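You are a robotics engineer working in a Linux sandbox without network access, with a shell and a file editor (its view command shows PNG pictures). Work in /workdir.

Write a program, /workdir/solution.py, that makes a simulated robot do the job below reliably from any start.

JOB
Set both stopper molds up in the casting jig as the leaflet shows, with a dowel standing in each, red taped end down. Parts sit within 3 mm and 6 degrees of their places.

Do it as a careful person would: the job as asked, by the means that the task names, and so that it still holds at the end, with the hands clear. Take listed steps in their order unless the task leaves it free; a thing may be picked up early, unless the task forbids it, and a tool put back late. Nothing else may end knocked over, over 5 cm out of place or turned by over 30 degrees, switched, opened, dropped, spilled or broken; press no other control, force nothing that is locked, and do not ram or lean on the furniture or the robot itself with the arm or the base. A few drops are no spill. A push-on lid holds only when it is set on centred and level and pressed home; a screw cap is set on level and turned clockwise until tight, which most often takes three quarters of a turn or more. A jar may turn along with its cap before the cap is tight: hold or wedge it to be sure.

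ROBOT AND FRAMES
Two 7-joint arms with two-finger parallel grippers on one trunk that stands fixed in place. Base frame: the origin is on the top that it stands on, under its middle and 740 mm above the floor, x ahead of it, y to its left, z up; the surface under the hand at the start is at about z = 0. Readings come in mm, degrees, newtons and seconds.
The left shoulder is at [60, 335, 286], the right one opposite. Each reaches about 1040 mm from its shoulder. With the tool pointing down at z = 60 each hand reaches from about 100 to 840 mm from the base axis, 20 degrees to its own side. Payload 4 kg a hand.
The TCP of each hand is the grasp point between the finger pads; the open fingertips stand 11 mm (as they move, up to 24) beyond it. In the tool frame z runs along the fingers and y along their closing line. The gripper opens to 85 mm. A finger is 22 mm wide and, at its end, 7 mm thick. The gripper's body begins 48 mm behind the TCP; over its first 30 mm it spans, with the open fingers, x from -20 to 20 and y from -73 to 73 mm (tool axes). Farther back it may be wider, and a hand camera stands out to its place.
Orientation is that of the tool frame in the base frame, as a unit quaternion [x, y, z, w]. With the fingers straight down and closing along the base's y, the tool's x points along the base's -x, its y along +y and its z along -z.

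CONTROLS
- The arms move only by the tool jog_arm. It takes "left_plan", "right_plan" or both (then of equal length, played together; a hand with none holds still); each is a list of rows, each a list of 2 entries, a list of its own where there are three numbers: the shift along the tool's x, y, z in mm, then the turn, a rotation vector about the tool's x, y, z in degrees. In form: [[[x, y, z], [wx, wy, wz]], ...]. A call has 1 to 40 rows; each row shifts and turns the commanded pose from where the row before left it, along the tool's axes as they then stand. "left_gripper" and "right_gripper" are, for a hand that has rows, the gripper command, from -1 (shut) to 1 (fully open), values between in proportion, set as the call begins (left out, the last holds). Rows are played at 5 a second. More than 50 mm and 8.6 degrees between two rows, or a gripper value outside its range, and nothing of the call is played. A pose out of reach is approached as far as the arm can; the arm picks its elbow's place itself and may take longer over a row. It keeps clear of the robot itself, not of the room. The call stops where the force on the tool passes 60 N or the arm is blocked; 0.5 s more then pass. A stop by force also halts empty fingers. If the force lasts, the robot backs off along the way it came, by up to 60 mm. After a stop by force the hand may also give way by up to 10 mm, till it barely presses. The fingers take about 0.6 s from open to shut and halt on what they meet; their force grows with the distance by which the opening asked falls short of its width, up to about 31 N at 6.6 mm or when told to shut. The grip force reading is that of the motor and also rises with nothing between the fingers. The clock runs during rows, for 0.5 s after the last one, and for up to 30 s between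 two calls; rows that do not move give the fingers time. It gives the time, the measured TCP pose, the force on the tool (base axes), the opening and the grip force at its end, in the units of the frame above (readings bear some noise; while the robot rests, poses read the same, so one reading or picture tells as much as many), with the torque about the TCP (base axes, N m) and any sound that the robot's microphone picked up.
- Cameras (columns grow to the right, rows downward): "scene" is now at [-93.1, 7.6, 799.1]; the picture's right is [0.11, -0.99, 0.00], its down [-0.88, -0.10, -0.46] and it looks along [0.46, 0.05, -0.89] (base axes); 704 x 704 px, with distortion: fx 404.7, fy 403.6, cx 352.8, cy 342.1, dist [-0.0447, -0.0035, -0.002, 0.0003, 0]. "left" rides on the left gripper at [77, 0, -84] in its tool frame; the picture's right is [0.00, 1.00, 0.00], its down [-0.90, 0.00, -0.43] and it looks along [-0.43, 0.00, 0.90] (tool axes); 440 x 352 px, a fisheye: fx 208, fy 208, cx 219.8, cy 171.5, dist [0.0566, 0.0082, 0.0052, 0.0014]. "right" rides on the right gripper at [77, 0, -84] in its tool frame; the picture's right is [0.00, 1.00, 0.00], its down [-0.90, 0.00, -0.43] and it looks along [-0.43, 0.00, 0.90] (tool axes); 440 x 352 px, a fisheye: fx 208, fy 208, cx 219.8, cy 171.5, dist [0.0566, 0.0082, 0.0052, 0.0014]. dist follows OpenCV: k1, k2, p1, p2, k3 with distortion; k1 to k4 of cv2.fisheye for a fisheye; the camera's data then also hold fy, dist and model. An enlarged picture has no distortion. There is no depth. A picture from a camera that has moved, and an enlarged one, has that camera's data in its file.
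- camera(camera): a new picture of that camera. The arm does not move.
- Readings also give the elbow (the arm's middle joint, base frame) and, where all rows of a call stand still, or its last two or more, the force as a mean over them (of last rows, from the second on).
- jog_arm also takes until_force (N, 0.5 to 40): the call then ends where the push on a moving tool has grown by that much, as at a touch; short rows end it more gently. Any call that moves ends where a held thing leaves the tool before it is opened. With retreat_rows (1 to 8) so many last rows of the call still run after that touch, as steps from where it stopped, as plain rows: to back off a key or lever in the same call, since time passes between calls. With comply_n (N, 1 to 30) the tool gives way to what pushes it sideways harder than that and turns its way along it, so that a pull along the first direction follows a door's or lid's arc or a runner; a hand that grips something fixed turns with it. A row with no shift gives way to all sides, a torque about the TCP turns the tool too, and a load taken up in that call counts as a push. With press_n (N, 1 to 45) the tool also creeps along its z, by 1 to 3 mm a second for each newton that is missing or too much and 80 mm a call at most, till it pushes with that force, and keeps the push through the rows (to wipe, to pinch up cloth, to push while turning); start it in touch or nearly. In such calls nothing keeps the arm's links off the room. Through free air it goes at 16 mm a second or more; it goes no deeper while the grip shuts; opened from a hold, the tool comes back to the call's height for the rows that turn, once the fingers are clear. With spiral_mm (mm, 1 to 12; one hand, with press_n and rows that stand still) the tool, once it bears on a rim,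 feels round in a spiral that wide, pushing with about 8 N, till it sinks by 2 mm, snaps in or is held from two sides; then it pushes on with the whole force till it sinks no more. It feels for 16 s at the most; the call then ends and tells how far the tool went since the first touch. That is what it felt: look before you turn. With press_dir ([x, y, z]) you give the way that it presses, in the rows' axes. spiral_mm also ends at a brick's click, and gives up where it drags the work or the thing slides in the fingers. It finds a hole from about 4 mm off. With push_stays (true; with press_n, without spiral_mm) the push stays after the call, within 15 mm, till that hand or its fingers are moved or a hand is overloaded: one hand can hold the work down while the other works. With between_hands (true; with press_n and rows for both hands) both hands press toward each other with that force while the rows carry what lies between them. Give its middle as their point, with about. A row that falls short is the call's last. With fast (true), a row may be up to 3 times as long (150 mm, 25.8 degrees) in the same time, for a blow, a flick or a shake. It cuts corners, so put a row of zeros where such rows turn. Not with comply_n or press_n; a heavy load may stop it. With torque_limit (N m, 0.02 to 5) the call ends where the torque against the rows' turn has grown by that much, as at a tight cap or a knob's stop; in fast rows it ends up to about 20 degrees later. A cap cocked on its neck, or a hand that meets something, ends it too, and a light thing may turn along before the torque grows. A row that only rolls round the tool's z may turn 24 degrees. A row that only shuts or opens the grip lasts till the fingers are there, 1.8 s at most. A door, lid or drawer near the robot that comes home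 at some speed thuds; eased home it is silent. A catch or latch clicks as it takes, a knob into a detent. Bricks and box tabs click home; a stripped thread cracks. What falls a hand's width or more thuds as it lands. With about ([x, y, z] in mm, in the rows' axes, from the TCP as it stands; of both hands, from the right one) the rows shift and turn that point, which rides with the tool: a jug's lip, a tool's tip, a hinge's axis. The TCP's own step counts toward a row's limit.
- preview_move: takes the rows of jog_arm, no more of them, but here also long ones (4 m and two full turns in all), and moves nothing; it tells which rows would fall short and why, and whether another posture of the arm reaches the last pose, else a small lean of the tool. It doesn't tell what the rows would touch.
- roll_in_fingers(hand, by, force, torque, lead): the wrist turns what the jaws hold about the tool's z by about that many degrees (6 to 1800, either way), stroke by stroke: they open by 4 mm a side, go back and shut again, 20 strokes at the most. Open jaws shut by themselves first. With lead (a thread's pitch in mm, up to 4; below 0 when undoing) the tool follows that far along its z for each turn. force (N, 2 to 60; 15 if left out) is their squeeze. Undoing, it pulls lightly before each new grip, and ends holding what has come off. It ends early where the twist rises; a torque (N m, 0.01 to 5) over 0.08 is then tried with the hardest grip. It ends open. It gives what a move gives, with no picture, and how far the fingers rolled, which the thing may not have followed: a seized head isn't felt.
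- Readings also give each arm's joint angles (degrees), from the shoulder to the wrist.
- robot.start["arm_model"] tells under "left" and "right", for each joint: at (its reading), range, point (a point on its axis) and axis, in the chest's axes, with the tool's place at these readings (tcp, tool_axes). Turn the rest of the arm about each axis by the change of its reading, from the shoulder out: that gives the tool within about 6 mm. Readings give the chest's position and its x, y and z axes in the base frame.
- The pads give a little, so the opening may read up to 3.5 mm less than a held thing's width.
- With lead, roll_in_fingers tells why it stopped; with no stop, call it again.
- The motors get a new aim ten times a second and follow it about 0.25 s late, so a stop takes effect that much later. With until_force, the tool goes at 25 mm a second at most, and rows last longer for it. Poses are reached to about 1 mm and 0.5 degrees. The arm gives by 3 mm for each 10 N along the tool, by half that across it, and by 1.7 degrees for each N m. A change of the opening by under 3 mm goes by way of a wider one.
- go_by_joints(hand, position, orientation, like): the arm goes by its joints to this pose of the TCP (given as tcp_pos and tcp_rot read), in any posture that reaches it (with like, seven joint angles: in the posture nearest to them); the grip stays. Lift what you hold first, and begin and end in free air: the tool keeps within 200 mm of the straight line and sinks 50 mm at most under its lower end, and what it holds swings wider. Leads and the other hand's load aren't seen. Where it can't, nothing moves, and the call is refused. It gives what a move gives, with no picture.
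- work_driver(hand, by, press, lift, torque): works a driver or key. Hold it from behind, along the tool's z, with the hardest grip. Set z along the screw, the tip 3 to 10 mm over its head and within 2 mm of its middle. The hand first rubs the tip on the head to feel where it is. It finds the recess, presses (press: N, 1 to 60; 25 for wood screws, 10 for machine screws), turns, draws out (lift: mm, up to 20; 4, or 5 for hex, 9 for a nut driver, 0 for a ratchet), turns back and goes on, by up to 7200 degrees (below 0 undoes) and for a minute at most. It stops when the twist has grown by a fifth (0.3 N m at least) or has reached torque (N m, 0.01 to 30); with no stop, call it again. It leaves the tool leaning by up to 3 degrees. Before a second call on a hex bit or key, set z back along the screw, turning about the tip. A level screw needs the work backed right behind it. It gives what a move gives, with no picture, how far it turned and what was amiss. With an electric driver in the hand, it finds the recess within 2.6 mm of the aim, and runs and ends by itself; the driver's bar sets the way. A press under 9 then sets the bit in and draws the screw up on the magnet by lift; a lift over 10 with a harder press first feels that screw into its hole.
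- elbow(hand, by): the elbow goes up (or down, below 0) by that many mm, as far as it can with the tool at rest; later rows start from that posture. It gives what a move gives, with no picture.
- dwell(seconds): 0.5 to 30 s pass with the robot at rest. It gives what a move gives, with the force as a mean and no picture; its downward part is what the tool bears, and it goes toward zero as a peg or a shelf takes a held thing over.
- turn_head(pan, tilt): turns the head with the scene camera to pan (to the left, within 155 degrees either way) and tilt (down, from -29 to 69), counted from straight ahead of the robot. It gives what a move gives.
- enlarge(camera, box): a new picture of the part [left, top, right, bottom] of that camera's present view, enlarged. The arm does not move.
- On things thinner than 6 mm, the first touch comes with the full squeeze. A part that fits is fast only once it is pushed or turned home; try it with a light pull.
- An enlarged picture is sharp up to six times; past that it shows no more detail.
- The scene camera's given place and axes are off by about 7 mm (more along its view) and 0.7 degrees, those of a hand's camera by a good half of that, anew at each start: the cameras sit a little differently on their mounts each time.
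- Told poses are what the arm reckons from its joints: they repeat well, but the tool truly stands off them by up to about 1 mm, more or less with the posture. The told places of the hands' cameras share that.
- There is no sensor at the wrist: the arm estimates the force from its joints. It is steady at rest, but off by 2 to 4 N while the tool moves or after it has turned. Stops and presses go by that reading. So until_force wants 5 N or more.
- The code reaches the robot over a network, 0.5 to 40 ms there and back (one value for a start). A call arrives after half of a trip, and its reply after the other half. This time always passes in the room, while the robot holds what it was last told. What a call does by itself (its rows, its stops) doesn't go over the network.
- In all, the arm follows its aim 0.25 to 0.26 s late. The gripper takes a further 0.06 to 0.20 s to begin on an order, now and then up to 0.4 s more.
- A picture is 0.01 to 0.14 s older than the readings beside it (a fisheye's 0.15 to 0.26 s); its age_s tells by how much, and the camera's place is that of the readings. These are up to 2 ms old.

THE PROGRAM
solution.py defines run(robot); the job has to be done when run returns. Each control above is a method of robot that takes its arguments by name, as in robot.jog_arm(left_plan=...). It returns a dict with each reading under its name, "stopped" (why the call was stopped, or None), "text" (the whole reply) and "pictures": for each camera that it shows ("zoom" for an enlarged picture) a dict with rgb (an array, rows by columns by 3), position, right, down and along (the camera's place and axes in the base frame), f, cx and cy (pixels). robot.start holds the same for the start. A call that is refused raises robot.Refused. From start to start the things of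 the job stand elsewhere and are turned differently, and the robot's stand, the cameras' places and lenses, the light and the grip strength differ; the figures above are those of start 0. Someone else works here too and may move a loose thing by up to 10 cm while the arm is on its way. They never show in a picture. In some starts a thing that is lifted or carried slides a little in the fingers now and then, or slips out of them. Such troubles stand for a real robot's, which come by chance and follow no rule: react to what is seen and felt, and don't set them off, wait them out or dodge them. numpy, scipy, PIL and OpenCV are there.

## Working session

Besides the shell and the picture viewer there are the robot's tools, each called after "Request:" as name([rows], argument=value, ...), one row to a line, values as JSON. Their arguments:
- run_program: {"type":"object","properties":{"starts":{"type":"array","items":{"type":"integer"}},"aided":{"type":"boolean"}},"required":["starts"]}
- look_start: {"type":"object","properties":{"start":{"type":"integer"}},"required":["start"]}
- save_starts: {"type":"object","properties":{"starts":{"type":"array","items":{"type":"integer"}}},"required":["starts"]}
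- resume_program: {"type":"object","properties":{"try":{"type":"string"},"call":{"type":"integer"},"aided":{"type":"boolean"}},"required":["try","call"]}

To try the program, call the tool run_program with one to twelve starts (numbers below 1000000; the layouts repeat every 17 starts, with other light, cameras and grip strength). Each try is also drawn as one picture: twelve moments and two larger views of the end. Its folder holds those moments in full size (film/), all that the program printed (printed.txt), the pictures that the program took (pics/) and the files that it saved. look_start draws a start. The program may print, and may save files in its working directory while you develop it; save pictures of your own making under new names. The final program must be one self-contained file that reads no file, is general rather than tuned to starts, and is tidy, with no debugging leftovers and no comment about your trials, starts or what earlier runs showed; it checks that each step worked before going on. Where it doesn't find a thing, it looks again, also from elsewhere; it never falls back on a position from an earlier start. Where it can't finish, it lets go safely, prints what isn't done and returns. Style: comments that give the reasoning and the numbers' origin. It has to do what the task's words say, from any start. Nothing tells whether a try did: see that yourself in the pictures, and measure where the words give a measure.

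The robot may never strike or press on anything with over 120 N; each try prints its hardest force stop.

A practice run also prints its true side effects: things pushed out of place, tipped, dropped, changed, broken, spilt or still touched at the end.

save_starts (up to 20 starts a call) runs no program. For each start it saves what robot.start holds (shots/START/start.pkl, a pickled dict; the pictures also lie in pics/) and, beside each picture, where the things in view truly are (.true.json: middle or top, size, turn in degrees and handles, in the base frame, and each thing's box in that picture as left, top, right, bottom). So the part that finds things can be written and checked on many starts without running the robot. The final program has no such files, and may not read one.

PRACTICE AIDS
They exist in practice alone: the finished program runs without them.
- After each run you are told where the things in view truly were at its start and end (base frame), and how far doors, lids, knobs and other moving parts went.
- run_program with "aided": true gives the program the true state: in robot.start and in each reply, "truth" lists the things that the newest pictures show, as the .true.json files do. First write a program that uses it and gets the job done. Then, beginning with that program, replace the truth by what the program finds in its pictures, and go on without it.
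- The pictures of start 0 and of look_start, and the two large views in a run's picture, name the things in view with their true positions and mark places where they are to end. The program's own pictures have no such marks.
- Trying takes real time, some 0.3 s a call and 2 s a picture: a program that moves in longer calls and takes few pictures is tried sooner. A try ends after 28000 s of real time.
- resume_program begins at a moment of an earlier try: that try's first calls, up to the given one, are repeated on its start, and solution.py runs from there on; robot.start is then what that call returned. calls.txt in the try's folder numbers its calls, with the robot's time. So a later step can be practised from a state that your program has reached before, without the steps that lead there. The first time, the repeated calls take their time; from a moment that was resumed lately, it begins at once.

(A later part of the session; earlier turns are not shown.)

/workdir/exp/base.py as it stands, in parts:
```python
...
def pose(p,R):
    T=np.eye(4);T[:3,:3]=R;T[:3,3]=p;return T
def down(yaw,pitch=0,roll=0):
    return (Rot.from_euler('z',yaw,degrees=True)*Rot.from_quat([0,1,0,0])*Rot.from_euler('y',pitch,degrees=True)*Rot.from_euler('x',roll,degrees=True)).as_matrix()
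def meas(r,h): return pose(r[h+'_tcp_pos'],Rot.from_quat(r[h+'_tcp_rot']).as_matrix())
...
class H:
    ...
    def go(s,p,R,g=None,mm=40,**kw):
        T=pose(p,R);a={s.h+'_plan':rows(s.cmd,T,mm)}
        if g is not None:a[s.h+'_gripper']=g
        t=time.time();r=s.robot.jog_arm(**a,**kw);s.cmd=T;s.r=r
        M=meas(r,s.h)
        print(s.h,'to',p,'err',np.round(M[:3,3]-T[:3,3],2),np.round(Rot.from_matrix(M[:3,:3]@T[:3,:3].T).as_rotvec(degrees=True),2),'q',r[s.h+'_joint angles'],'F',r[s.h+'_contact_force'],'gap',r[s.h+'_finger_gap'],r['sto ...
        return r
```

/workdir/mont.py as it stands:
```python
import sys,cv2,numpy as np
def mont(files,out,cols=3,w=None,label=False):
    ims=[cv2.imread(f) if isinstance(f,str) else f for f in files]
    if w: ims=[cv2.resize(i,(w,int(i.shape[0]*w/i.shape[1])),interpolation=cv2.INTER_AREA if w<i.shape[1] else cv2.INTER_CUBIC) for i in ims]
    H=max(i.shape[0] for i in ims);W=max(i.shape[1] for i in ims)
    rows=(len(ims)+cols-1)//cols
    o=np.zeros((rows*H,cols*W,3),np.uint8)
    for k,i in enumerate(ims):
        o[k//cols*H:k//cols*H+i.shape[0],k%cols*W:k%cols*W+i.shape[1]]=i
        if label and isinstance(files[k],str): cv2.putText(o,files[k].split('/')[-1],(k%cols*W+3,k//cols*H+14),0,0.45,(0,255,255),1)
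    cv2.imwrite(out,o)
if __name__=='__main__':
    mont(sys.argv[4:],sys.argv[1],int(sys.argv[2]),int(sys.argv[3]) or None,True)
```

```bash
cd /workdir; cut -c1-700 runs/003_start2/printed.txt | head -48; f=(runs/003_start2/pics/*.png); python mont.py /tmp/a.png 3 520 ${f[@]:3}
```

```text
/workdir/runs/003_start2 ['.link', 'solution.py', 'printed.txt', 'pics'] ['Refused', '__class__', '__delattr__', '__dict__', '__dir__', '__doc__', '__eq__', '__firstlineno__', '__format__', '__ge__', '__getattr__', '__getattribute__', '__getstate__', '__gt__', '__hash__', '__init__', '__init_subclass__', '__le__', '__lt__', '__module__', '__ne__', '__new__', '__reduce__', '__reduce_ex__', '__repr__', '__setattr__', '__sizeof__', '__static_attributes__', '__str__', '__subclasshook__', '__weakref__', '_answer', '_n', 'start']
right to [350, -400, 350] err [ 0.5 -0.5  0.2] [ 0.34 -0.23  0.  ] q [-93.2, 17.9, -99.0, 98.7, 17.5, 84.2, 172.0] F [0.3, 0.3, -0.3] gap 85.1 None [] t 3.0 3.94
time_s: 3.0
left_tcp_pos: [425.5, 174.6, 307.4]
left_tcp_rot: [-0.001, 1.0, 0.0, 0.0]
left_contact_force: [0.0, -0.5, 0.2]
left_ft_torque: [-0.03, -0.08, 0.06]
left_finger_gap: 85.1
left_grasp_force: 0.0
left_joint angles: [-6.9, 16.7, -39.4, 90.8, 10.8, 76.3, 146.0]
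left_elbow: [175.1, 351.2, 690.1]
right_tcp_pos: [350.5, -400.5, 350.2]
right_tcp_rot: [0.0, 1.0, 0.003, 0.002]
right_contact_force: [0.3, 0.3, -0.3]
right_ft_torque: [-0.01, 0.15, 0.07]
right_finger_gap: 85.1
right_grasp_force: 0.0
right_joint angles: [-93.2, 17.9, -99.0, 98.7, 17.5, 84.2, 172.0]
right_elbow: [39.9, -452.0, 688.1]
right joints allow a turn about the tool's z of: [360.0, -50.0]
chest position: [0.2, -0.1, 285.7]
chest axes: [[1.0, 0.0, 0.0], [0.0, 1.0, 0.0], [0.0, 0.0, 1.0]]
head pan, tilt: [-2.0, 66.3]
{'stopped': None, 'time_s': 3.0, 'left_tcp_pos': [425.5, 174.6, 307.4], 'left_tcp_rot': [-0.001, 1.0, 0.0, 0.0], 'left_contact_force': [0.0, -0.5, 0.2], 'left_ft_torque': [-0.03, -0.08, 0.06], 'left_finger_gap': 85.1, 'left_grasp_force': 0.0, 'left_joint angles': [-6.9, 16.7, -39.4, 90.8, 10.8, 76.3, 146.0], 'left_elbow': [175.1, 351.2, 690.1], 'right_tcp_pos': [350.5, -400.5, 350.2], 'right_tcp_rot': [0.0, 1.0, 0.003, 0.002], 'right_contact_force': [0.3, 0.3, -0.3], 'right_ft_torque': [-0.01, 0.15, 0.07], 'right_finger_gap': 85.1, 'right_grasp_force': 0.0, 'right_joint angles': [-93.2, 17.9, -99.0, 98.7, 17.5, 84.2, 172.0], 'right_elbow': [39.9, -452.0, 688.1], "right joints allow a turn ab
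left to [400, 0, 250] err [ 0.3 -0.5  0.9] [0.   0.   0.11] q [20.0, 30.2, -38.7, 83.7, 19.3, 72.7, 119.3] F [-0.5, -0.6, -0.1] gap 85.1 None [] t 5.2 2.24
left to [400, 0, 250] err [ 0.3 -0.3 -0.3] [0. 0. 0.] q [20.0, 30.3, -38.7, 83.8, 19.3, 72.6, 119.3] F [-0.3, -0.6, 0.8] gap 85.1 None [] t 6.7 2.39
left to [370, 0, 180] err [ 0.2 -0.8 -0.1] [0.11 0.   0.11] q [22.2, 32.2, -37.5, 95.3, 22.0, 60.1, 113.3] F [-1.6, -0.7, 0.1] gap 85.1 None [] t 7.6 1.15
taken 1.4077260494232178 dict_keys(['stopped', 'text', 'taken', 'truth', 'pictures'])
[0, 0, 440, 352] 0.49 times; it has an f, cx and cy of its own 1.1431288719177246 (440, 440, 3) {'position': array([293.2,  -1.1, 264. ]), 'right': array([-0.001,  1.   ,  0.001]), 'down': array([9.020e-01, 4.000e-04, 4.317e-01]), 'along': array([ 0.4317,  0.0014, -0.902 ]), 'f': 102.6, 'cx': 219.8, 'cy': 219.8, 'age_s': 0.232}
[110, 20, 330, 196] 1.55 times; it has an f, cx and cy of its own 0.8557591438293457 (440, 440, 3) {'position': array([293.2,  -1.1, 264. ]), 'right': array([-0.001,  1.   ,  0.001]), 'down': array([9.020e-01, 4.000e-04, 4.317e-01]), 'along': array([ 0.4317,  0.0014, -0.902 ]), 'f': 323.4, 'cx': 219.3, 'cy': 350.6, 'age_s': 0.208}
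[170, 60, 270, 160] 3.94 times; it has an f, cx and cy of its own 0.7447795867919922 (440, 440, 3) {'position': array([293.2,  -1.1, 264. ]), 'right': array([-0.001,  1.   ,  0.001]), 'down': array([9.020e-01, 4.000e-04, 4.317e-01]), 'along': array([ 0.4317,  0.0014, -0.902 ]), 'f': 818.9, 'cx': 218.8, 'cy': 485.1, 'age_s': 0.208}
[200, 100, 300, 140] 4.11 times; it has an f, cx and cy of its own 0.8162565231323242 (440, 440, 3) {'position': array([293.2,  -1. , 264. ]), 'right': array([-9.e-04,  1.e+00,  1.e-03]), 'down': array([9.020e-01, 4.000e-04, 4.316e-01]), 'along': array([ 0.4316,  0.0013, -0.902 ]), 'f': 855.1, 'cx': 84.0, 'cy': 443.8, 'age_s': 0.228}
[0, 0, 100, 100] 1.21 times; it has an f, cx and cy of its own 0.754662036895752 (440, 440, 3) {'position': array([293.2,  -1. , 264. ]), 'right': array([-9.e-04,  1.e+00,  1.e-03]), 'down': array([9.021e-01, 4.000e-04, 4.316e-01]), 'along': array([ 0.4316,  0.0013, -0.9021]), 'f': 251.2, 'cx': 538.4, 'cy': 538.4, 'age_s': 0.205}
30 {'stopped': None, 'text': 'every row is in reach', 'every row is in reach': '', 'pictures': {}}
-30 {'stopped': None, 'text': 'every row is in reach', 'every row is in reach': '', 'pictures': {}}
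-90 {'stopped': None, 'text': 'every row is in reach', 'every row is in reach': '', 'pictures': {}}
-170 {'stopped': None, 'text': 'left hand would fall short: row 1 (row 1: joint 6, 7 at its end (1 is at the shoulder); short by 1.0 mm and 64.0 degrees; another posture of the arm reaches the last pose)', 'left hand would fall short': 'row 1 (row 1: joint 6, 7 at its end (1 is at the shoulder); short by 1.0 mm and 64.0 degrees; another posture of the arm reaches the last pose)', 'pictures': {}}
60 {'stopped': None, 'text': 'every row is in reach', 'every row is in reach': '', 'pictures': {}}
90 {'stopped': None, 'text': 'every row is in reach', 'every row is in reach': '', 'pictures': {}}
170 {'stopped': None, 'text': 'every row is in reach', 'every row is in reach': '', 'pictures': {}}
left to [350, 0, 180] err [-0.4 -0.5  0.2] [0.1  0.06 0.16] q [32.8, 27.4, -22.9, 98.2, 12.3, 57.0, 59.7] F [1.9, 0.9, -0.6] gap 85.1 None [] t 9.8 2.14
left to [350, 0, 180] err [ 0.1 -0.7  0.6] [-0.06 -0.1  -0.  ] q [42.5, 25.7, -8.5, 98.6, 4.4, 56.0, 7.4] F [2.9, 2.2, -1.3] gap 85.1 None [] t 11.9 2.03
left to [300, 0, 180] err [-0.2 -0.4  0.2] [-0.11  0.11  0.11] q [58.5, 21.6, 6.4, 105.0, -3.1, 53.5, -50.8] F [4.8, 2.6, -0.5] gap 42.6 None [] t 14.0 3.05
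left to [300, 0.3, 180] err [-0.6 -0.6 -0.1] [-0.11  0.11  0.  ] q [58.5, 21.6, 6.3, 105.1, -3.1, 53.5, -50.8] F [4.6, 2.5, -0.9] gap 0.0 None [] t 15.6 1.56
left to [300, 0.6, 180] err [-0.6 -0.9  0. ] [-0.11  0.11  0.  ] q [58.5, 21.6, 6.3, 105.1, -3.1, 53.5, -50.8] F [4.5, 2.5, -1.0] gap 0.0 None [] t 16.3 0.77
left to [300, 0.6, 180] err [-0.6 -0.9  0. ] [-0.11  0.11 -0.2 ] q [58.5, 21.6, 6.3, 105.1, -3.1, 53.5, -50.8] F [4.4, 2.5, -1.0] gap 0.0 None [] t 17.0 0.82
time_s: 18.0
left_tcp_pos: [299.4, -0.3, 180.0]
```

View /tmp/a.png

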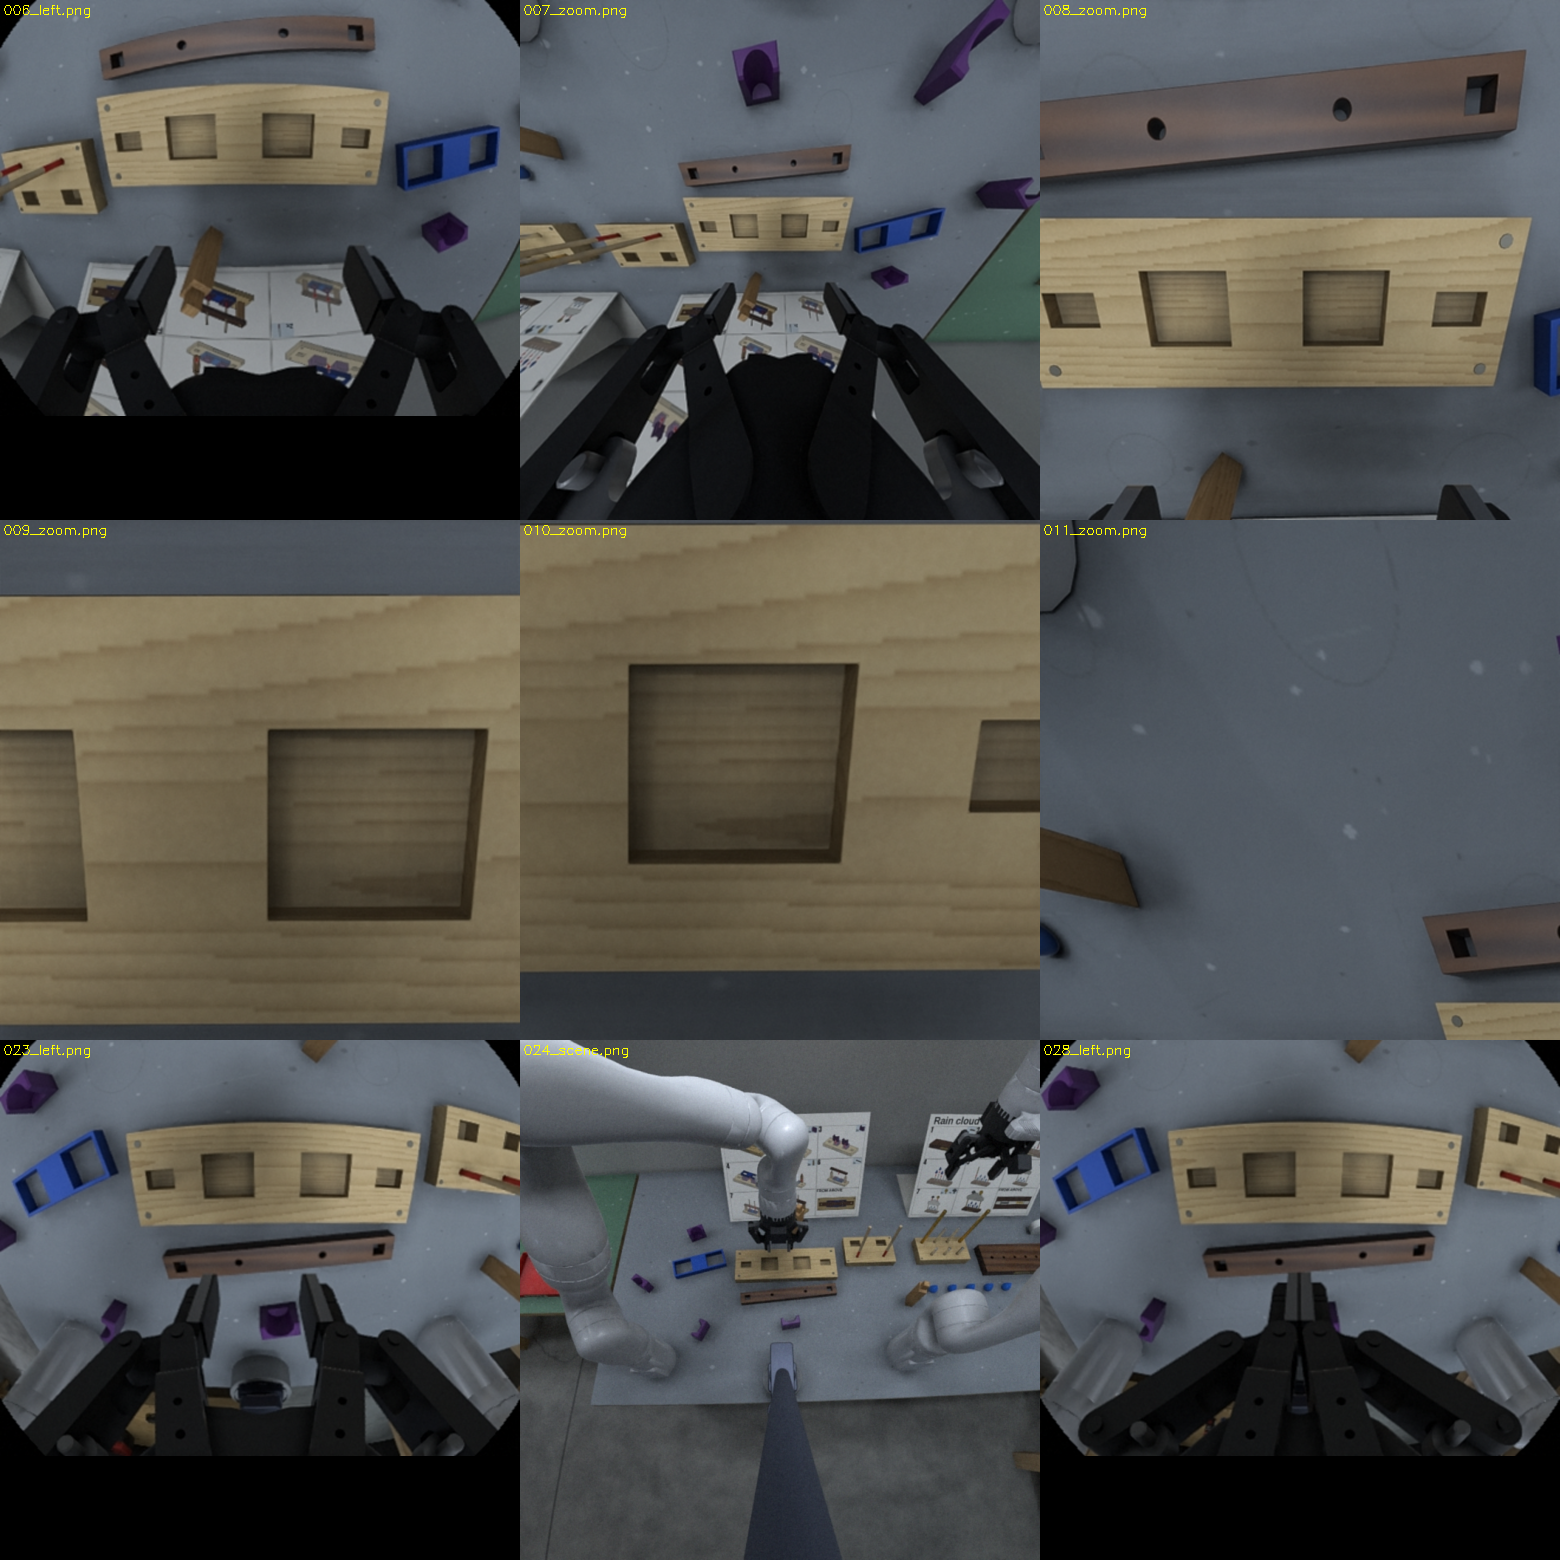

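```bash
cd /workdir; cat >> exp/base.py <<'E'
import cv2
def fk(m,q):
    T=np.eye(4)
    for a,p,q0,qi in zip(m['axis'],m['point'],m['at'],q):
        R=Rot.from_rotvec(np.array(a)/np.linalg.norm(a)*np.radians(qi-q0)).as_matrix()
        T=T@pose(np.array(p)-R@p,R)
    T=T@pose(m['tcp'],np.array(m['tool_axes']).T);T[2,3]+=285.8
    return T
def ik(m,T,h):
    from scipy.optimize import least_squares
    s=-1 if h=='left' else 1
    b=np.degrees(np.arctan2(T[1,3]-m['point'][0][1],T[0,3]-60))
    yaw=np.degrees(np.arctan2(-T[1,0],-T[0,0]))
    q=np.array([s*b,30,0,90,0,60,s*((yaw-b)%360-180)])
    def f(q):
        M=fk(m,q);return np.r_[M[:3,3]-T[:3,3],300*Rot.from_matrix(M[:3,:3]@T[:3,:3].T).as_rotvec(),q[2]]
    return least_squares(f,q).x
def joints(s,p,R):
    T=pose(p,R);q=ik(s.robot.start['arm_model'][s.h],T,s.h)
    t=time.time()
    try: r=s.robot.go_by_joints(hand=s.h,position=list(map(float,p)),orientation=Rot.from_matrix(R).as_quat().tolist(),like=q.tolist())
    except s.robot.Refused as e:
        print('refused',p,q.round(),e);return
    s.cmd=T;s.r=r;M=meas(r,s.h)
    print(s.h,'J to',np.round(p),'err',np.round(M[:3,3]-T[:3,3],2),np.round(Rot.from_matrix(M[:3,:3]@T[:3,:3].T).as_rotvec(degrees=True),2),'want',q.round(),'q',r[s.h+'_joint angles'],r['stopped'],'t',r['time_s'],round(time.time()-t,2))
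H.joints=joints
CAM=pose([77,0,-84.3],np.array([[0,1,0],[-.9026,0,-.4305],[-.4305,0,.9026]]).T)
SAVED=[]
def zoom(robot,cam,pts,tag,hand=None,margin=4):
    s=robot.start['pictures'][cam]
    if cam=='scene': C=pose(s['position'],np.c_[s['right'],s['down'],s['along']])
    else: C=hand.cmd@CAM
    P=(np.array(pts,float)-C[:3,3])@C[:3,:3]
    K=np.array([[s['f'],0,s['cx']],[0,s['fy'],s['cy']],[0,0,1]])
    uv=(cv2.projectPoints if cam=='scene' else cv2.fisheye.projectPoints)(P[None],np.zeros(3),np.zeros(3),K,np.array(s['dist'],float))[0].reshape(-1,2)
    h,w=s['rgb'].shape[:2]
    box=np.r_[np.clip(uv.min(0)-margin,0,[w-10,h-10]),np.clip(uv.max(0)+margin,10,[w,h])]
    r=robot.enlarge(camera=cam,box=[int(b) for b in box])
    z=dict(r['pictures']['zoom']);z['cam']=cam;z['tag']=tag;z['truth']=r.get('truth');z['box']=box
    if hand: z['tcp']=meas(hand.r,hand.h);z['gap']=hand.r[hand.h+'_finger_gap'];z['q']=hand.r[hand.h+'_joint angles']
    SAVED.append(z);return z
def cube(c,s): return np.array(c)+np.array([[i,j,k] for i in(-.5,.5) for j in(-.5,.5) for k in(-.5,.5)])*s
def settle(s): s.r=s.robot.dwell(seconds=0.5)
E
cat exp/base.py > solution.py; cat >> solution.py <<'E'
def run(robot):
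  try:
    L=H(robot,'left');R=H(robot,'right')
    R.joints([200,-700,420],down(180));L.joints([200,700,420],down(180))
    robot.camera(camera='scene')
    jig=cube([330,-20,11],[100,310,22])
    zoom(robot,'scene',jig,'jig')
    zoom(robot,'scene',cube([600,-50,133],[200,440,266]),'leaf')
    for A,sg in ((L,1),(R,-1)):
        A.joints([330,0,330],down(180))
        for p,Rm in (([330,-20,300],down(180)),([330,-20,150],down(180)),([330,-20,150],down(90*sg)),([330,-20,150],down(0)),([330,-20,150],down(-90*sg))):
            A.joints(p,Rm);settle(A)
            zoom(robot,A.h,jig,'jig',A)
            if p[2]<200:
                for y in(-75,75):zoom(robot,A.h,cube([330,-20+y,11],[100,160,22]),'jig',A)
        if A is L:
            for c,yaws,s,tag,z in (([282,401,23],(146,326),[60,60,46],'half',90),([349,241,10],(105,195,285),[90,170,20],'collar',90),([240,-25,10],(185,5),[50,280,20],'bar',110)):
                A.go([*A.cmd[:2,3],200],A.cmd[:3,:3])
                A.joints([c[0],c[1],200],down(yaws[0]))
                for yaw in yaws:
                    A.joints([c[0],c[1],z],down(yaw));settle(A)
                    zoom(robot,A.h,cube(c,s),tag,A)
                    if tag=='bar':
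                        for k in(-1,1):zoom(robot,A.h,cube([240-7*k,-25+85*k,10],[45,115,20]),tag,A)
                    if tag=='half':
                        A.go(np.array([c[0],c[1],60])+A.cmd[:3,0]*50+A.cmd[:3,1]*60+[0,0,20],A.cmd[:3,:3]);settle(A);zoom(robot,A.h,cube(c,s),tag,A)
            A.go([*A.cmd[:2,3],300],A.cmd[:3,:3])
            A.joints([200,700,420],down(180))
        else:
            A.go([*A.cmd[:2,3],300],A.cmd[:3,:3])
            A.joints([440,-40,200],down(90));
            for p,yaw in (([440,-40,200],90),([420,-62,190],0),([440,-20,190],-90)):
                A.joints(p,down(yaw));settle(A);zoom(robot,A.h,cube([466,-62,62],[40,40,124]),'upright',A)
            A.go([*A.cmd[:2,3],280],A.cmd[:3,:3])
            for p,yaw in (([360,-275,260],180),([330,-200,260],-90),([300,-275,260],-20)):
                A.joints(p,down(yaw));settle(A);zoom(robot,A.h,np.r_[cube([370,-275,15],[90,160,30]),cube([350,-275,170],[10,90,10])],'rack',A)
            A.joints([200,-700,420],down(180))
    for c,s,tag in (([282,401,23],[60,60,46],'half'),([349,241,10],[90,170,20],'collar'),([240,-25,10],[50,280,20],'bar'),([466,-62,62],[40,40,124],'upright'),([370,-275,90],[90,160,180],'rack')):
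        zoom(robot,'scene',cube(c,s),tag)
    # the left gripper seen side-on by the right camera
    side=Rot.from_euler('x',90,degrees=True).as_matrix()@down(-90)@Rot.from_euler('y',25.5,degrees=True).as_matrix()
    R.joints([400,-80,450],side)
    L.joints([400,200,430],down(90))
    for g in (1,0.5,0.18,-0.25,-0.53,-0.81):
        L.go([400,200,430],down(90),g=g);settle(R)
        z=zoom(robot,'right',cube([400,200,480],[170,10,170]),'grip',R);z['other']=L.cmd;z['ogap']=R.r['left_finger_gap']
    L.joints([400,200,430],down(180));settle(R)
    z=zoom(robot,'right',cube([430,200,570],[300,10,360]),'grip',R);z['other']=L.cmd;z['ogap']=R.r['left_finger_gap']
    z=zoom(robot,'right',cube([430,200,480],[170,10,170]),'grip',R);z['other']=L.cmd;z['ogap']=R.r['left_finger_gap']
    robot.camera(camera='right')
  finally:
    pickle.dump(SAVED,open('saved.pkl','wb'))
E
```

```text
(no output)
```

Request:
run_program(starts=[2], aided=true)

```text
start 2: the program ran to its end; ended at 238 s after 144 calls; force stops 0; side effects: none; picture: runs/004_start2/film.png
truly, at the start (base frame, mm): mold half middle [135.0, 218.0, 23.0], turned -25.0 degrees; mold half middle [149.0, -26.0, 23.0], turned -81.0 degrees; mold half middle [453.0, 256.0, 23.0], turned 113.0 degrees; mold half middle [282.0, 401.0, 23.0], turned 56.0 degrees; mold collar middle [349.0, 241.0, 10.0], turned 105.0 degrees; upright middle [466.0, -62.0, 62.0], turned 141.0 degrees; taped dowel middle [350.0, -235.0, 89.0], turned -90.0 degrees; upright middle [209.0, -373.0, 62.0], turned -18.0 degrees; taped dowel middle [350.0, -315.0, 89.0], turned -90.0 degrees; bridge bar middle [240.0, -25.0, 10.0], turned -85.0 degrees; leaflet middle [608.0, -53.0, 133.0], turned -89.0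 degrees; brass post middle [392.0, -440.0, 93.0], turned -90.0 degrees; long stem middle [392.0, -480.0, 55.0], turned -90.0 degrees; short stem middle [348.0, -460.0, 35.0], turned -90.0 degrees; long stem middle [392.0, -520.0, 55.0], turned -90.0 degrees; short stem middle [348.0, -500.0, 35.0], turned -90.0 degrees
truly, at the end (base frame, mm): mold half middle [135.0, 218.0, 23.0], turned -25.0 degrees; mold half middle [149.0, -26.0, 23.0], turned -81.0 degrees; mold half middle [453.0, 256.0, 23.0], turned 113.0 degrees; mold half middle [282.0, 401.0, 23.0], turned 56.0 degrees; mold collar middle [349.0, 241.0, 10.0], turned 105.0 degrees; upright middle [466.0, -62.0, 62.0], turned 141.0 degrees; taped dowel middle [350.0, -235.0, 89.0], turned -90.0 degrees; upright middle [209.0, -373.0, 62.0], turned -18.0 degrees; taped dowel middle [350.0, -315.0, 89.0], turned -90.0 degrees; bridge bar middle [240.0, -25.0, 10.0], turned -85.0 degrees; brass post middle [392.0, -560.0, 93.0], turned -90.0 degrees; raindrop middle [243.0, -674.0, 18.0], turned -90.0 degrees; raindrop middle [243.0, -618.0, 18.0], turned -90.0 degrees; raindrop middle [243.0, -562.0, 18.0], turned -90.0 degrees; walnut base middle [335.0, -760.0, 13.0], turned -90.0 degrees; short stem middle [348.0, -540.0, 35.0], turned -90.0 degrees
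  0.  96.  -0.  58. 144.] q [33.7, 25.6, -3.9, 96.3, 1.8, 58.0, 141.6] None t 186.1 13.6
right J to [440 -20 190] err [-0.1  0.   0. ] [-0.24  0.08  0.16] want [39. 31.  0. 88. -0. 62. 51.] q [38.1, 30.6, -1.6, 87.5, 1.0, 62.0, 50.3] None t 192.4 4.85
right to [np.float64(440.0), np.float64(-20.0), 280] err [ 0.1 -0.6  0.5] [-0.08  0.08  0.16] q [37.7, 26.2, -2.2, 77.4, 1.1, 76.5, 50.3] F [0.1, 1.9, -0.2] gap 85.1 None [] t 194.7 2.19
right J to [ 360 -275  260] err [-0.2 -0.5  0.1] [ 0.11 -0.23  0.  ] want [ 10.   3.   0. 113.  -0.  64. -10.] q [15.6, 2.6, 5.8, 113.2, -0.4, 64.0, -9.6] None t 198.4 4.02
right J to [ 330 -200  260] err [ 0.1  0.  -0.1] [ 0.08 -0.24 -0.32] want [ 25.   2.   0. 114.  -0.  64.  65.] q [20.5, 2.3, -5.0, 113.6, 0.2, 64.0, 64.0] None t 203.9 4.66
right J to [ 300 -275  260] err [-0.5  0.   0.1] [-0.11  0.02  0.08] want [ 13.  -5.   0. 121.  -0.  64. 147.] q [15.2, -5.2, 2.3, 120.7, 0.3, 64.6, 147.1] None t 209.8 4.75
right J to [ 200 -700  420] err [-0.3  0.   0.2] [0.11 0.11 0.  ] want [-69.  11.   0.  73.  -0.  96.  69.] q [-67.4, 11.3, 2.7, 72.9, -0.5, 95.8, 70.0] None t 215.4 6.21
refused [400, -80, 450] [  -5.   38.   -0.  127.  -92.  116. -197.] it found no way there; nothing moved
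left J to [400 200 430] err [-0.2  0.2  0. ] [ 0.08 -0.08 -0.16] want [21.  7.  0. 76.  0. 97. 69.] q [17.7, 7.1, -3.7, 76.3, 0.6, 96.5, 68.8] None t 220.1 5.12
left to [400, 200, 430] err [-0.2  0.4  0.1] [ 0.08 -0.08 -0.16] q [17.7, 7.1, -3.6, 76.3, 0.6, 96.5, 68.8] F [4.0, 3.1, -0.5] gap 85.1 None [] t 220.8 0.68
left to [400, 200, 430] err [-0.1  0.5  0.1] [ 0.08 -0.08 -0.16] q [17.7, 7.1, -3.6, 76.3, 0.6, 96.5, 68.8] F [4.0, 2.9, -0.7] gap 64.2 None [] t 222.9 0.9
left to [400, 200, 430] err [-0.1  0.4  0. ] [ 0.08 -0.08 -0.16] q [17.7, 7.1, -3.6, 76.3, 0.6, 96.5, 68.8] F [3.8, 2.8, -0.6] gap 50.5 None [] t 224.8 0.83
left to [400, 200, 430] err [-0.1  0.5  0. ] [ 0.08 -0.08 -0.16] q [17.7, 7.1, -3.6, 76.3, 0.6, 96.5, 68.8] F [3.9, 2.7, -0.3] gap 32.3 None [] t 226.8 1.2
left to [400, 200, 430] err [-0.1  0.5  0. ] [ 0.08 -0.08 -0.16] q [17.7, 7.1, -3.6, 76.3, 0.6, 96.5, 68.8] F [3.7, 2.5, -0.2] gap 20.5 None [] t 228.9 0.92
left to [400, 200, 430] err [-0.1  0.5  0. ] [ 0.08 -0.08 -0.16] q [17.7, 7.1, -3.6, 76.3, 0.6, 96.5, 68.8] F [3.5, 2.4, -0.2] gap 8.7 None [] t 230.8 0.9
left J to [400 200 430] err [0.7 0.  0.1] [-0.23  0.23  0.11] want [ 21.   7.   0.  76.   0.  97. -21.] q [22.9, 7.1, 2.9, 76.2, -0.6, 96.8, -20.2] None t 237.0 6.28
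```

```bash
cd /workdir; cut -c1-230 runs/004_start2/printed.txt | head -14; f=(runs/004_start2/pics/*.png); echo ${#f[@]}; python mont.py /tmp/a.png 10 190 ${f[@]:3}
```

```text
right J to [ 200 -700  420] err [-0.7  0.1  0. ] [-0.23 -0.23 -0.11] want [-69.  11.   0.  73.  -0.  96.  69.] q [-66.8, 11.0, 3.8, 73.4, -0.9, 95.4, 70.3] None t 4.4 4.87
left J to [200 700 420] err [ 0.  -0.2  0.1] [-0.23 -0.11 -0.11] want [-69.  11.  -0.  73.   0.  96.  69.] q [-68.1, 11.4, 1.9, 72.9, -0.5, 95.9, 70.0] None t 8.9 4.26
left J to [330   0 330] err [-0.2  0.5  0. ] [-0.23  0.11 -0.11] want [ 51.  16.   0.  83.   0.  81. -51.] q [49.0, 16.0, -1.9, 83.3, 0.3, 80.6, -50.7] None t 15.8 7.28
left J to [330 -20 300] err [-0.2  0.1  0. ] [-0.11  0.23 -0.11] want [ 52.  19.   0.  85.   0.  76. -52.] q [50.4, 19.0, -2.4, 84.7, 0.6, 76.4, -52.7] None t 16.7 1.43
left J to [330 -20 150] err [-0.1  0.   0.2] [-0.23  0.11 -0.11] want [ 52.  28.  -0. 101.   0.  51. -52.] q [51.6, 28.0, -0.6, 101.0, 0.1, 50.9, -52.1] None t 19.7 2.16
left J to [330 -20 150] err [-0.2 -0.4 -0.1] [-0.   -0.16  0.16] want [ 52.  28.  -0. 101.   0.  51.  38.] q [50.7, 28.1, -2.4, 101.0, 1.7, 50.9, 35.9] None t 25.9 4.65
left J to [330 -20 150] err [ 0.1 -0.3  0.5] [0.11 0.   0.  ] want [ 52.  28.   0. 101.   0.  51. 128.] q [53.7, 28.0, 2.1, 100.9, -1.1, 51.1, 128.9] None t 32.2 5.04
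left J to [330 -20 150] err [-0.1 -0.2  0.1] [ 0.   -0.16  0.16] want [  52.   28.   -0.  101.    0.   51. -142.] q [54.3, 27.9, 2.8, 101.1, -1.6, 50.9, -141.0] None t 47.5 15.76
left to [np.float64(330.0), np.float64(-20.0), 200] err [-0.1  0.   0.5] [-0.08 -0.24  0.16] q [54.6, 23.9, 3.2, 96.8, -1.4, 59.2, -141.1] F [2.3, 2.7, -1.3] gap 85.1 None [] t 49.5 1.12
left J to [282 401 200] err [ 0.2 -0.1  0.5] [-0.22  0.07  0.17] want [-18.  -2.  -0. 130.   0.  51.  52.] q [-9.8, -1.9, 8.3, 130.5, 0.0, 51.4, 51.8] None t 59.9 9.91
left J to [282 401  90] err [0.4 0.4 0. ] [ 0.19 -0.18  0.06] want [-18.  16.  -0. 142.   0.  22.  52.] q [-17.0, 15.7, 1.2, 142.2, -0.5, 22.0, 52.5] None t 62.0 2.67
left to [289.90030442 323.29810047  80.        ] err [-0.8 -0.5 -0.2] [ 0.47 -0.02  0.17] q [3.5, 17.6, 1.7, 143.5, -0.2, 18.9, 32.2] F [3.1, 4.6, 0.0] gap 85.1 None [] t 64.0 1.24
left J to [282 401  90] err [ 0.   0.4 -0.2] [-0.14 -0.08 -0.3 ] want [ -18.   16.   -0.  142.    0.   22. -128.] q [-18.2, 15.8, 0.2, 142.1, -0.6, 22.1, -126.8] None t 73.7 7.68
left to [274.09969558 478.70189953  80.        ] err [-0.6  0.2 -0.2] [-0.4  -0.12  0.06] q [-35.1, 20.0, 0.7, 138.2, -1.6, 22.0, -108.9] F [1.5, 0.3, -1.5] gap 85.1 None [] t 75.7 0.8
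65
```

View /tmp/a.png

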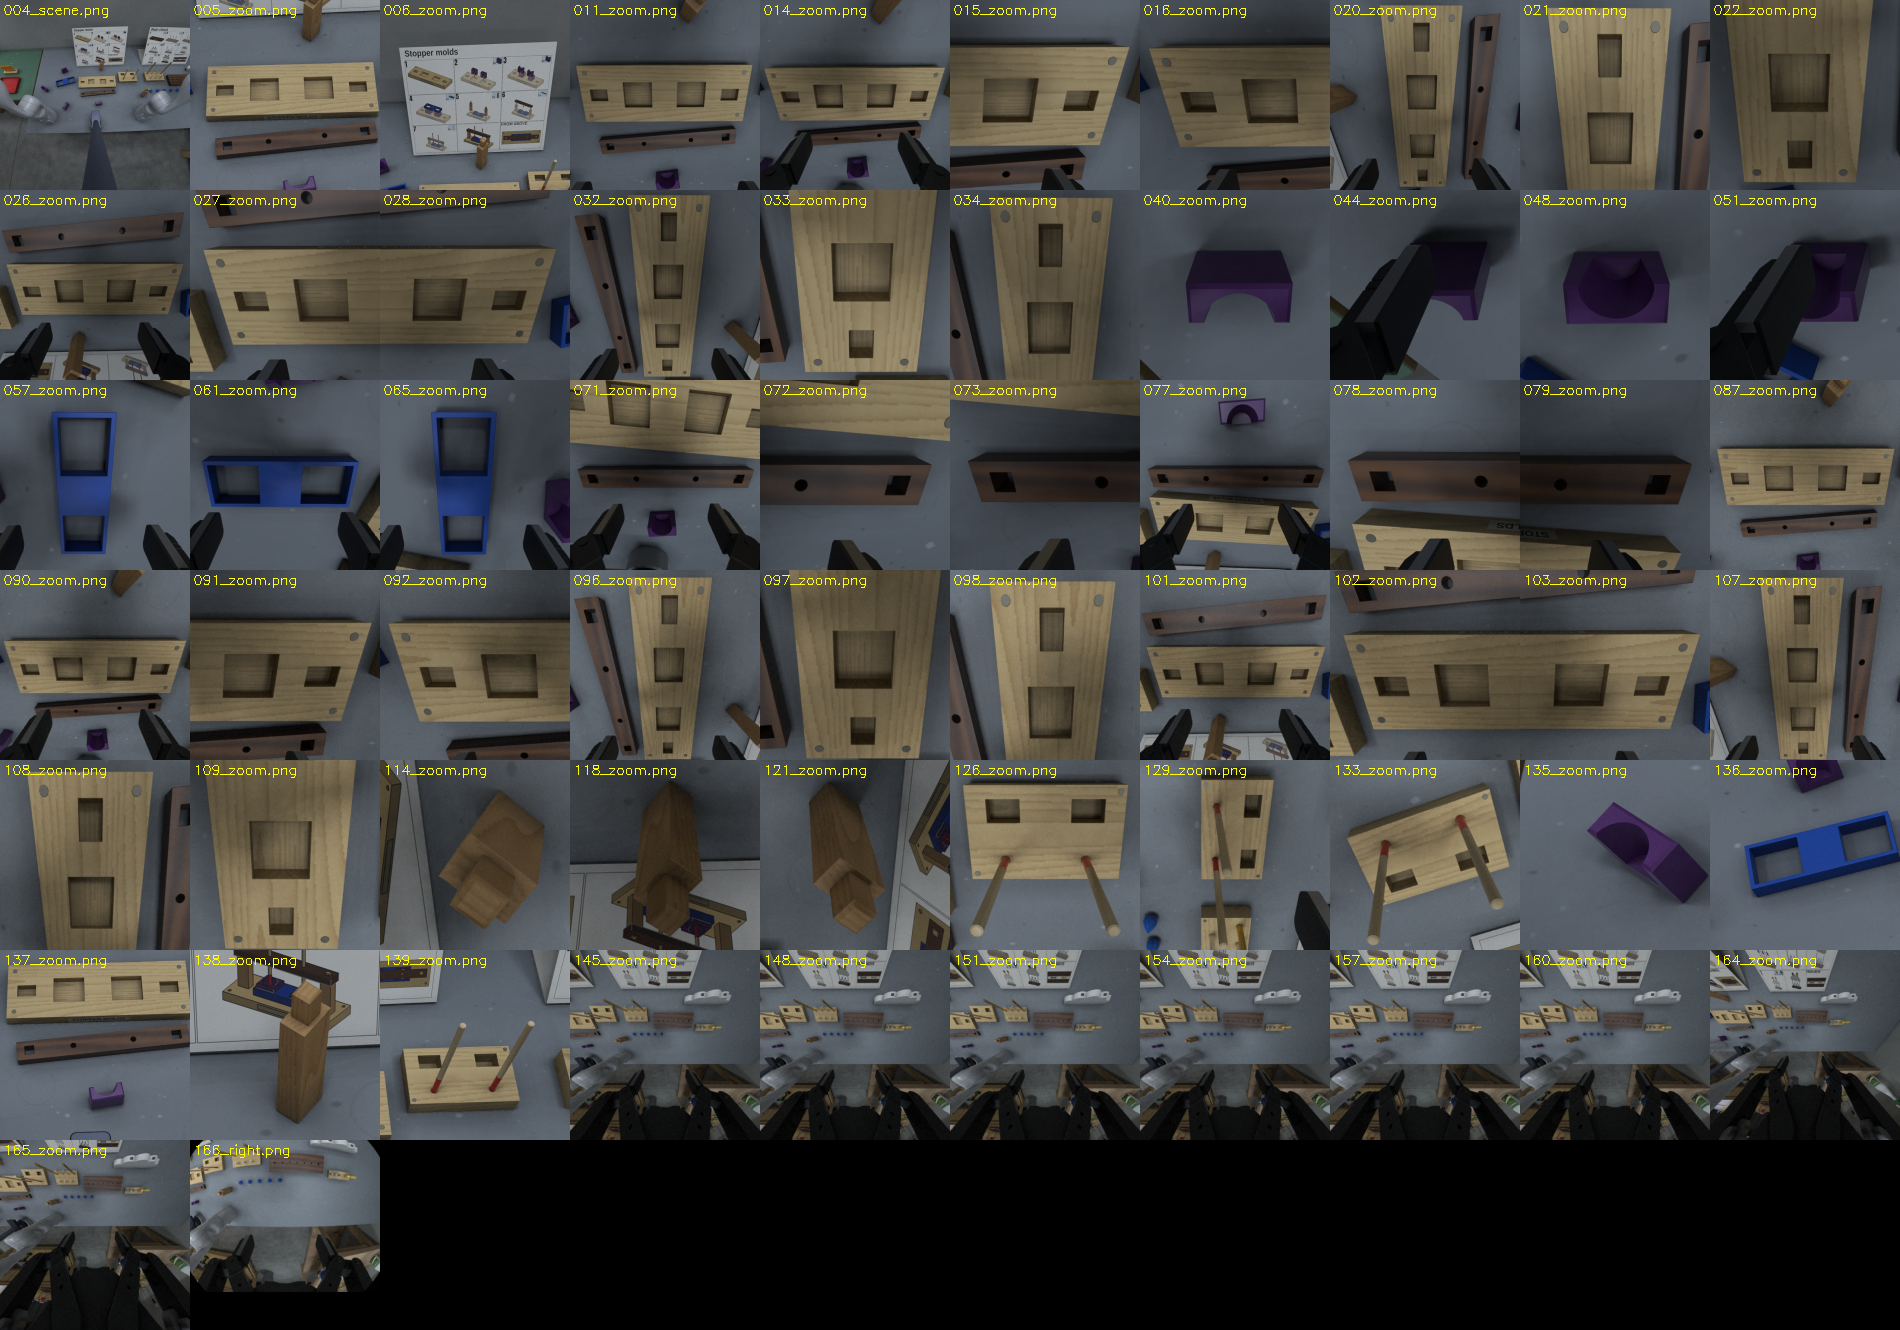

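```bash
cd /workdir; cat > exp/chroma.py <<'E'
import pickle,json,numpy as np,cv2
from scipy.spatial.transform import Rotation as Rot
def proj(s,P):
    C=np.c_[s['right'],s['down'],s['along']];P=(P-s['position'])@C
    if 'dist' not in s: return P[:,:2]/P[:,2:]*s['f']+[s['cx'],s['cy']]
    K=np.array([[s['f'],0,s['cx']],[0,s['fy'],s['cy']],[0,0,1]])
    return (cv2.projectPoints if s['model']=='radial' else cv2.fisheye.projectPoints)(P[None],np.zeros(3),np.zeros(3),K,np.array(s['dist'],float))[0].reshape(-1,2)
for st in range(17):
    d=pickle.load(open(f'shots/{st}/start.pkl','rb'));s=d['pictures']['scene']
    th=json.load(open(f'shots/{st}/pics/000_scene.true.json'))['things']
    g=np.array([[x,y,0.] for x in range(50,480,20) for y in range(-250,250,20)])
    out=[]
    for c in('scene','left','right'):
        s=d['pictures'][c];uv=proj(s,g).round().astype(int);h,w=s['rgb'].shape[:2]
        ok=(uv>=0).all(1)&(uv<[w,h if c=='scene' else 200]).all(1);out.append(np.median(s['rgb'][uv[ok,1],uv[ok,0]],0) if ok.sum()>20 else None)
    print(st,*out)
E
python exp/chroma.py; cd runs/004_start2/pics; python ../../../mont.py /tmp/a.png 3 600 040_zoom.png 048_zoom.png 051_zoom.png 061_zoom.png 078_zoom.png 114_zoom.png;  python -c "
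import cv2,numpy as np
a=cv2.imread('/tmp/a.png');cv2.imwrite('/tmp/a.png',np.clip(a*2.0,0,255).astype('uint8'))"
```

```text
0 [88. 92. 98.] [102. 100.  98.] [110. 114. 114.]
1 [ 89.  96. 106.] [128. 127. 129.] [ 95.5 104.  114. ]
2 [ 96. 104. 112.] [102. 110. 118.] [125. 133. 138.]
3 [104. 109. 113.] [121. 131. 139.] [130. 136. 141.]
4 [ 97.  97. 102.] [100. 103. 107.] [92.  93.  96.5]
5 [98. 92. 90.] [129. 132. 138.] [138.5 136.  136. ]
6 [103. 104. 101.] [141. 135. 124.] [127. 128. 124.]
7 [91. 91. 96.] [119.  120.5 124. ] [126. 126. 128.]
8 [ 99. 100. 104.] [118. 115. 118.] [154. 147. 146.]
9 [109. 110. 112.] [126. 122. 117.] [129. 121. 117.]
10 [112.  113.  114.5] [147.5 152.5 151. ] [127. 131. 132.]
11 [100. 101.  98.] [96.  94.  90.5] [154. 151. 138.]
12 [105. 106. 107.] [131. 133. 131.] [135. 138. 134.]
13 [ 95.  98. 104.] [132. 139. 149.] [116. 115. 118.]
14 [120. 123. 124.] [136.  137.  134.5] [142. 140. 135.]
15 [ 93.  99. 106.] [116. 119. 125.] [106. 114. 119.]
16 [106. 105. 105.] [122. 118. 108.] [131. 133. 130.]
```

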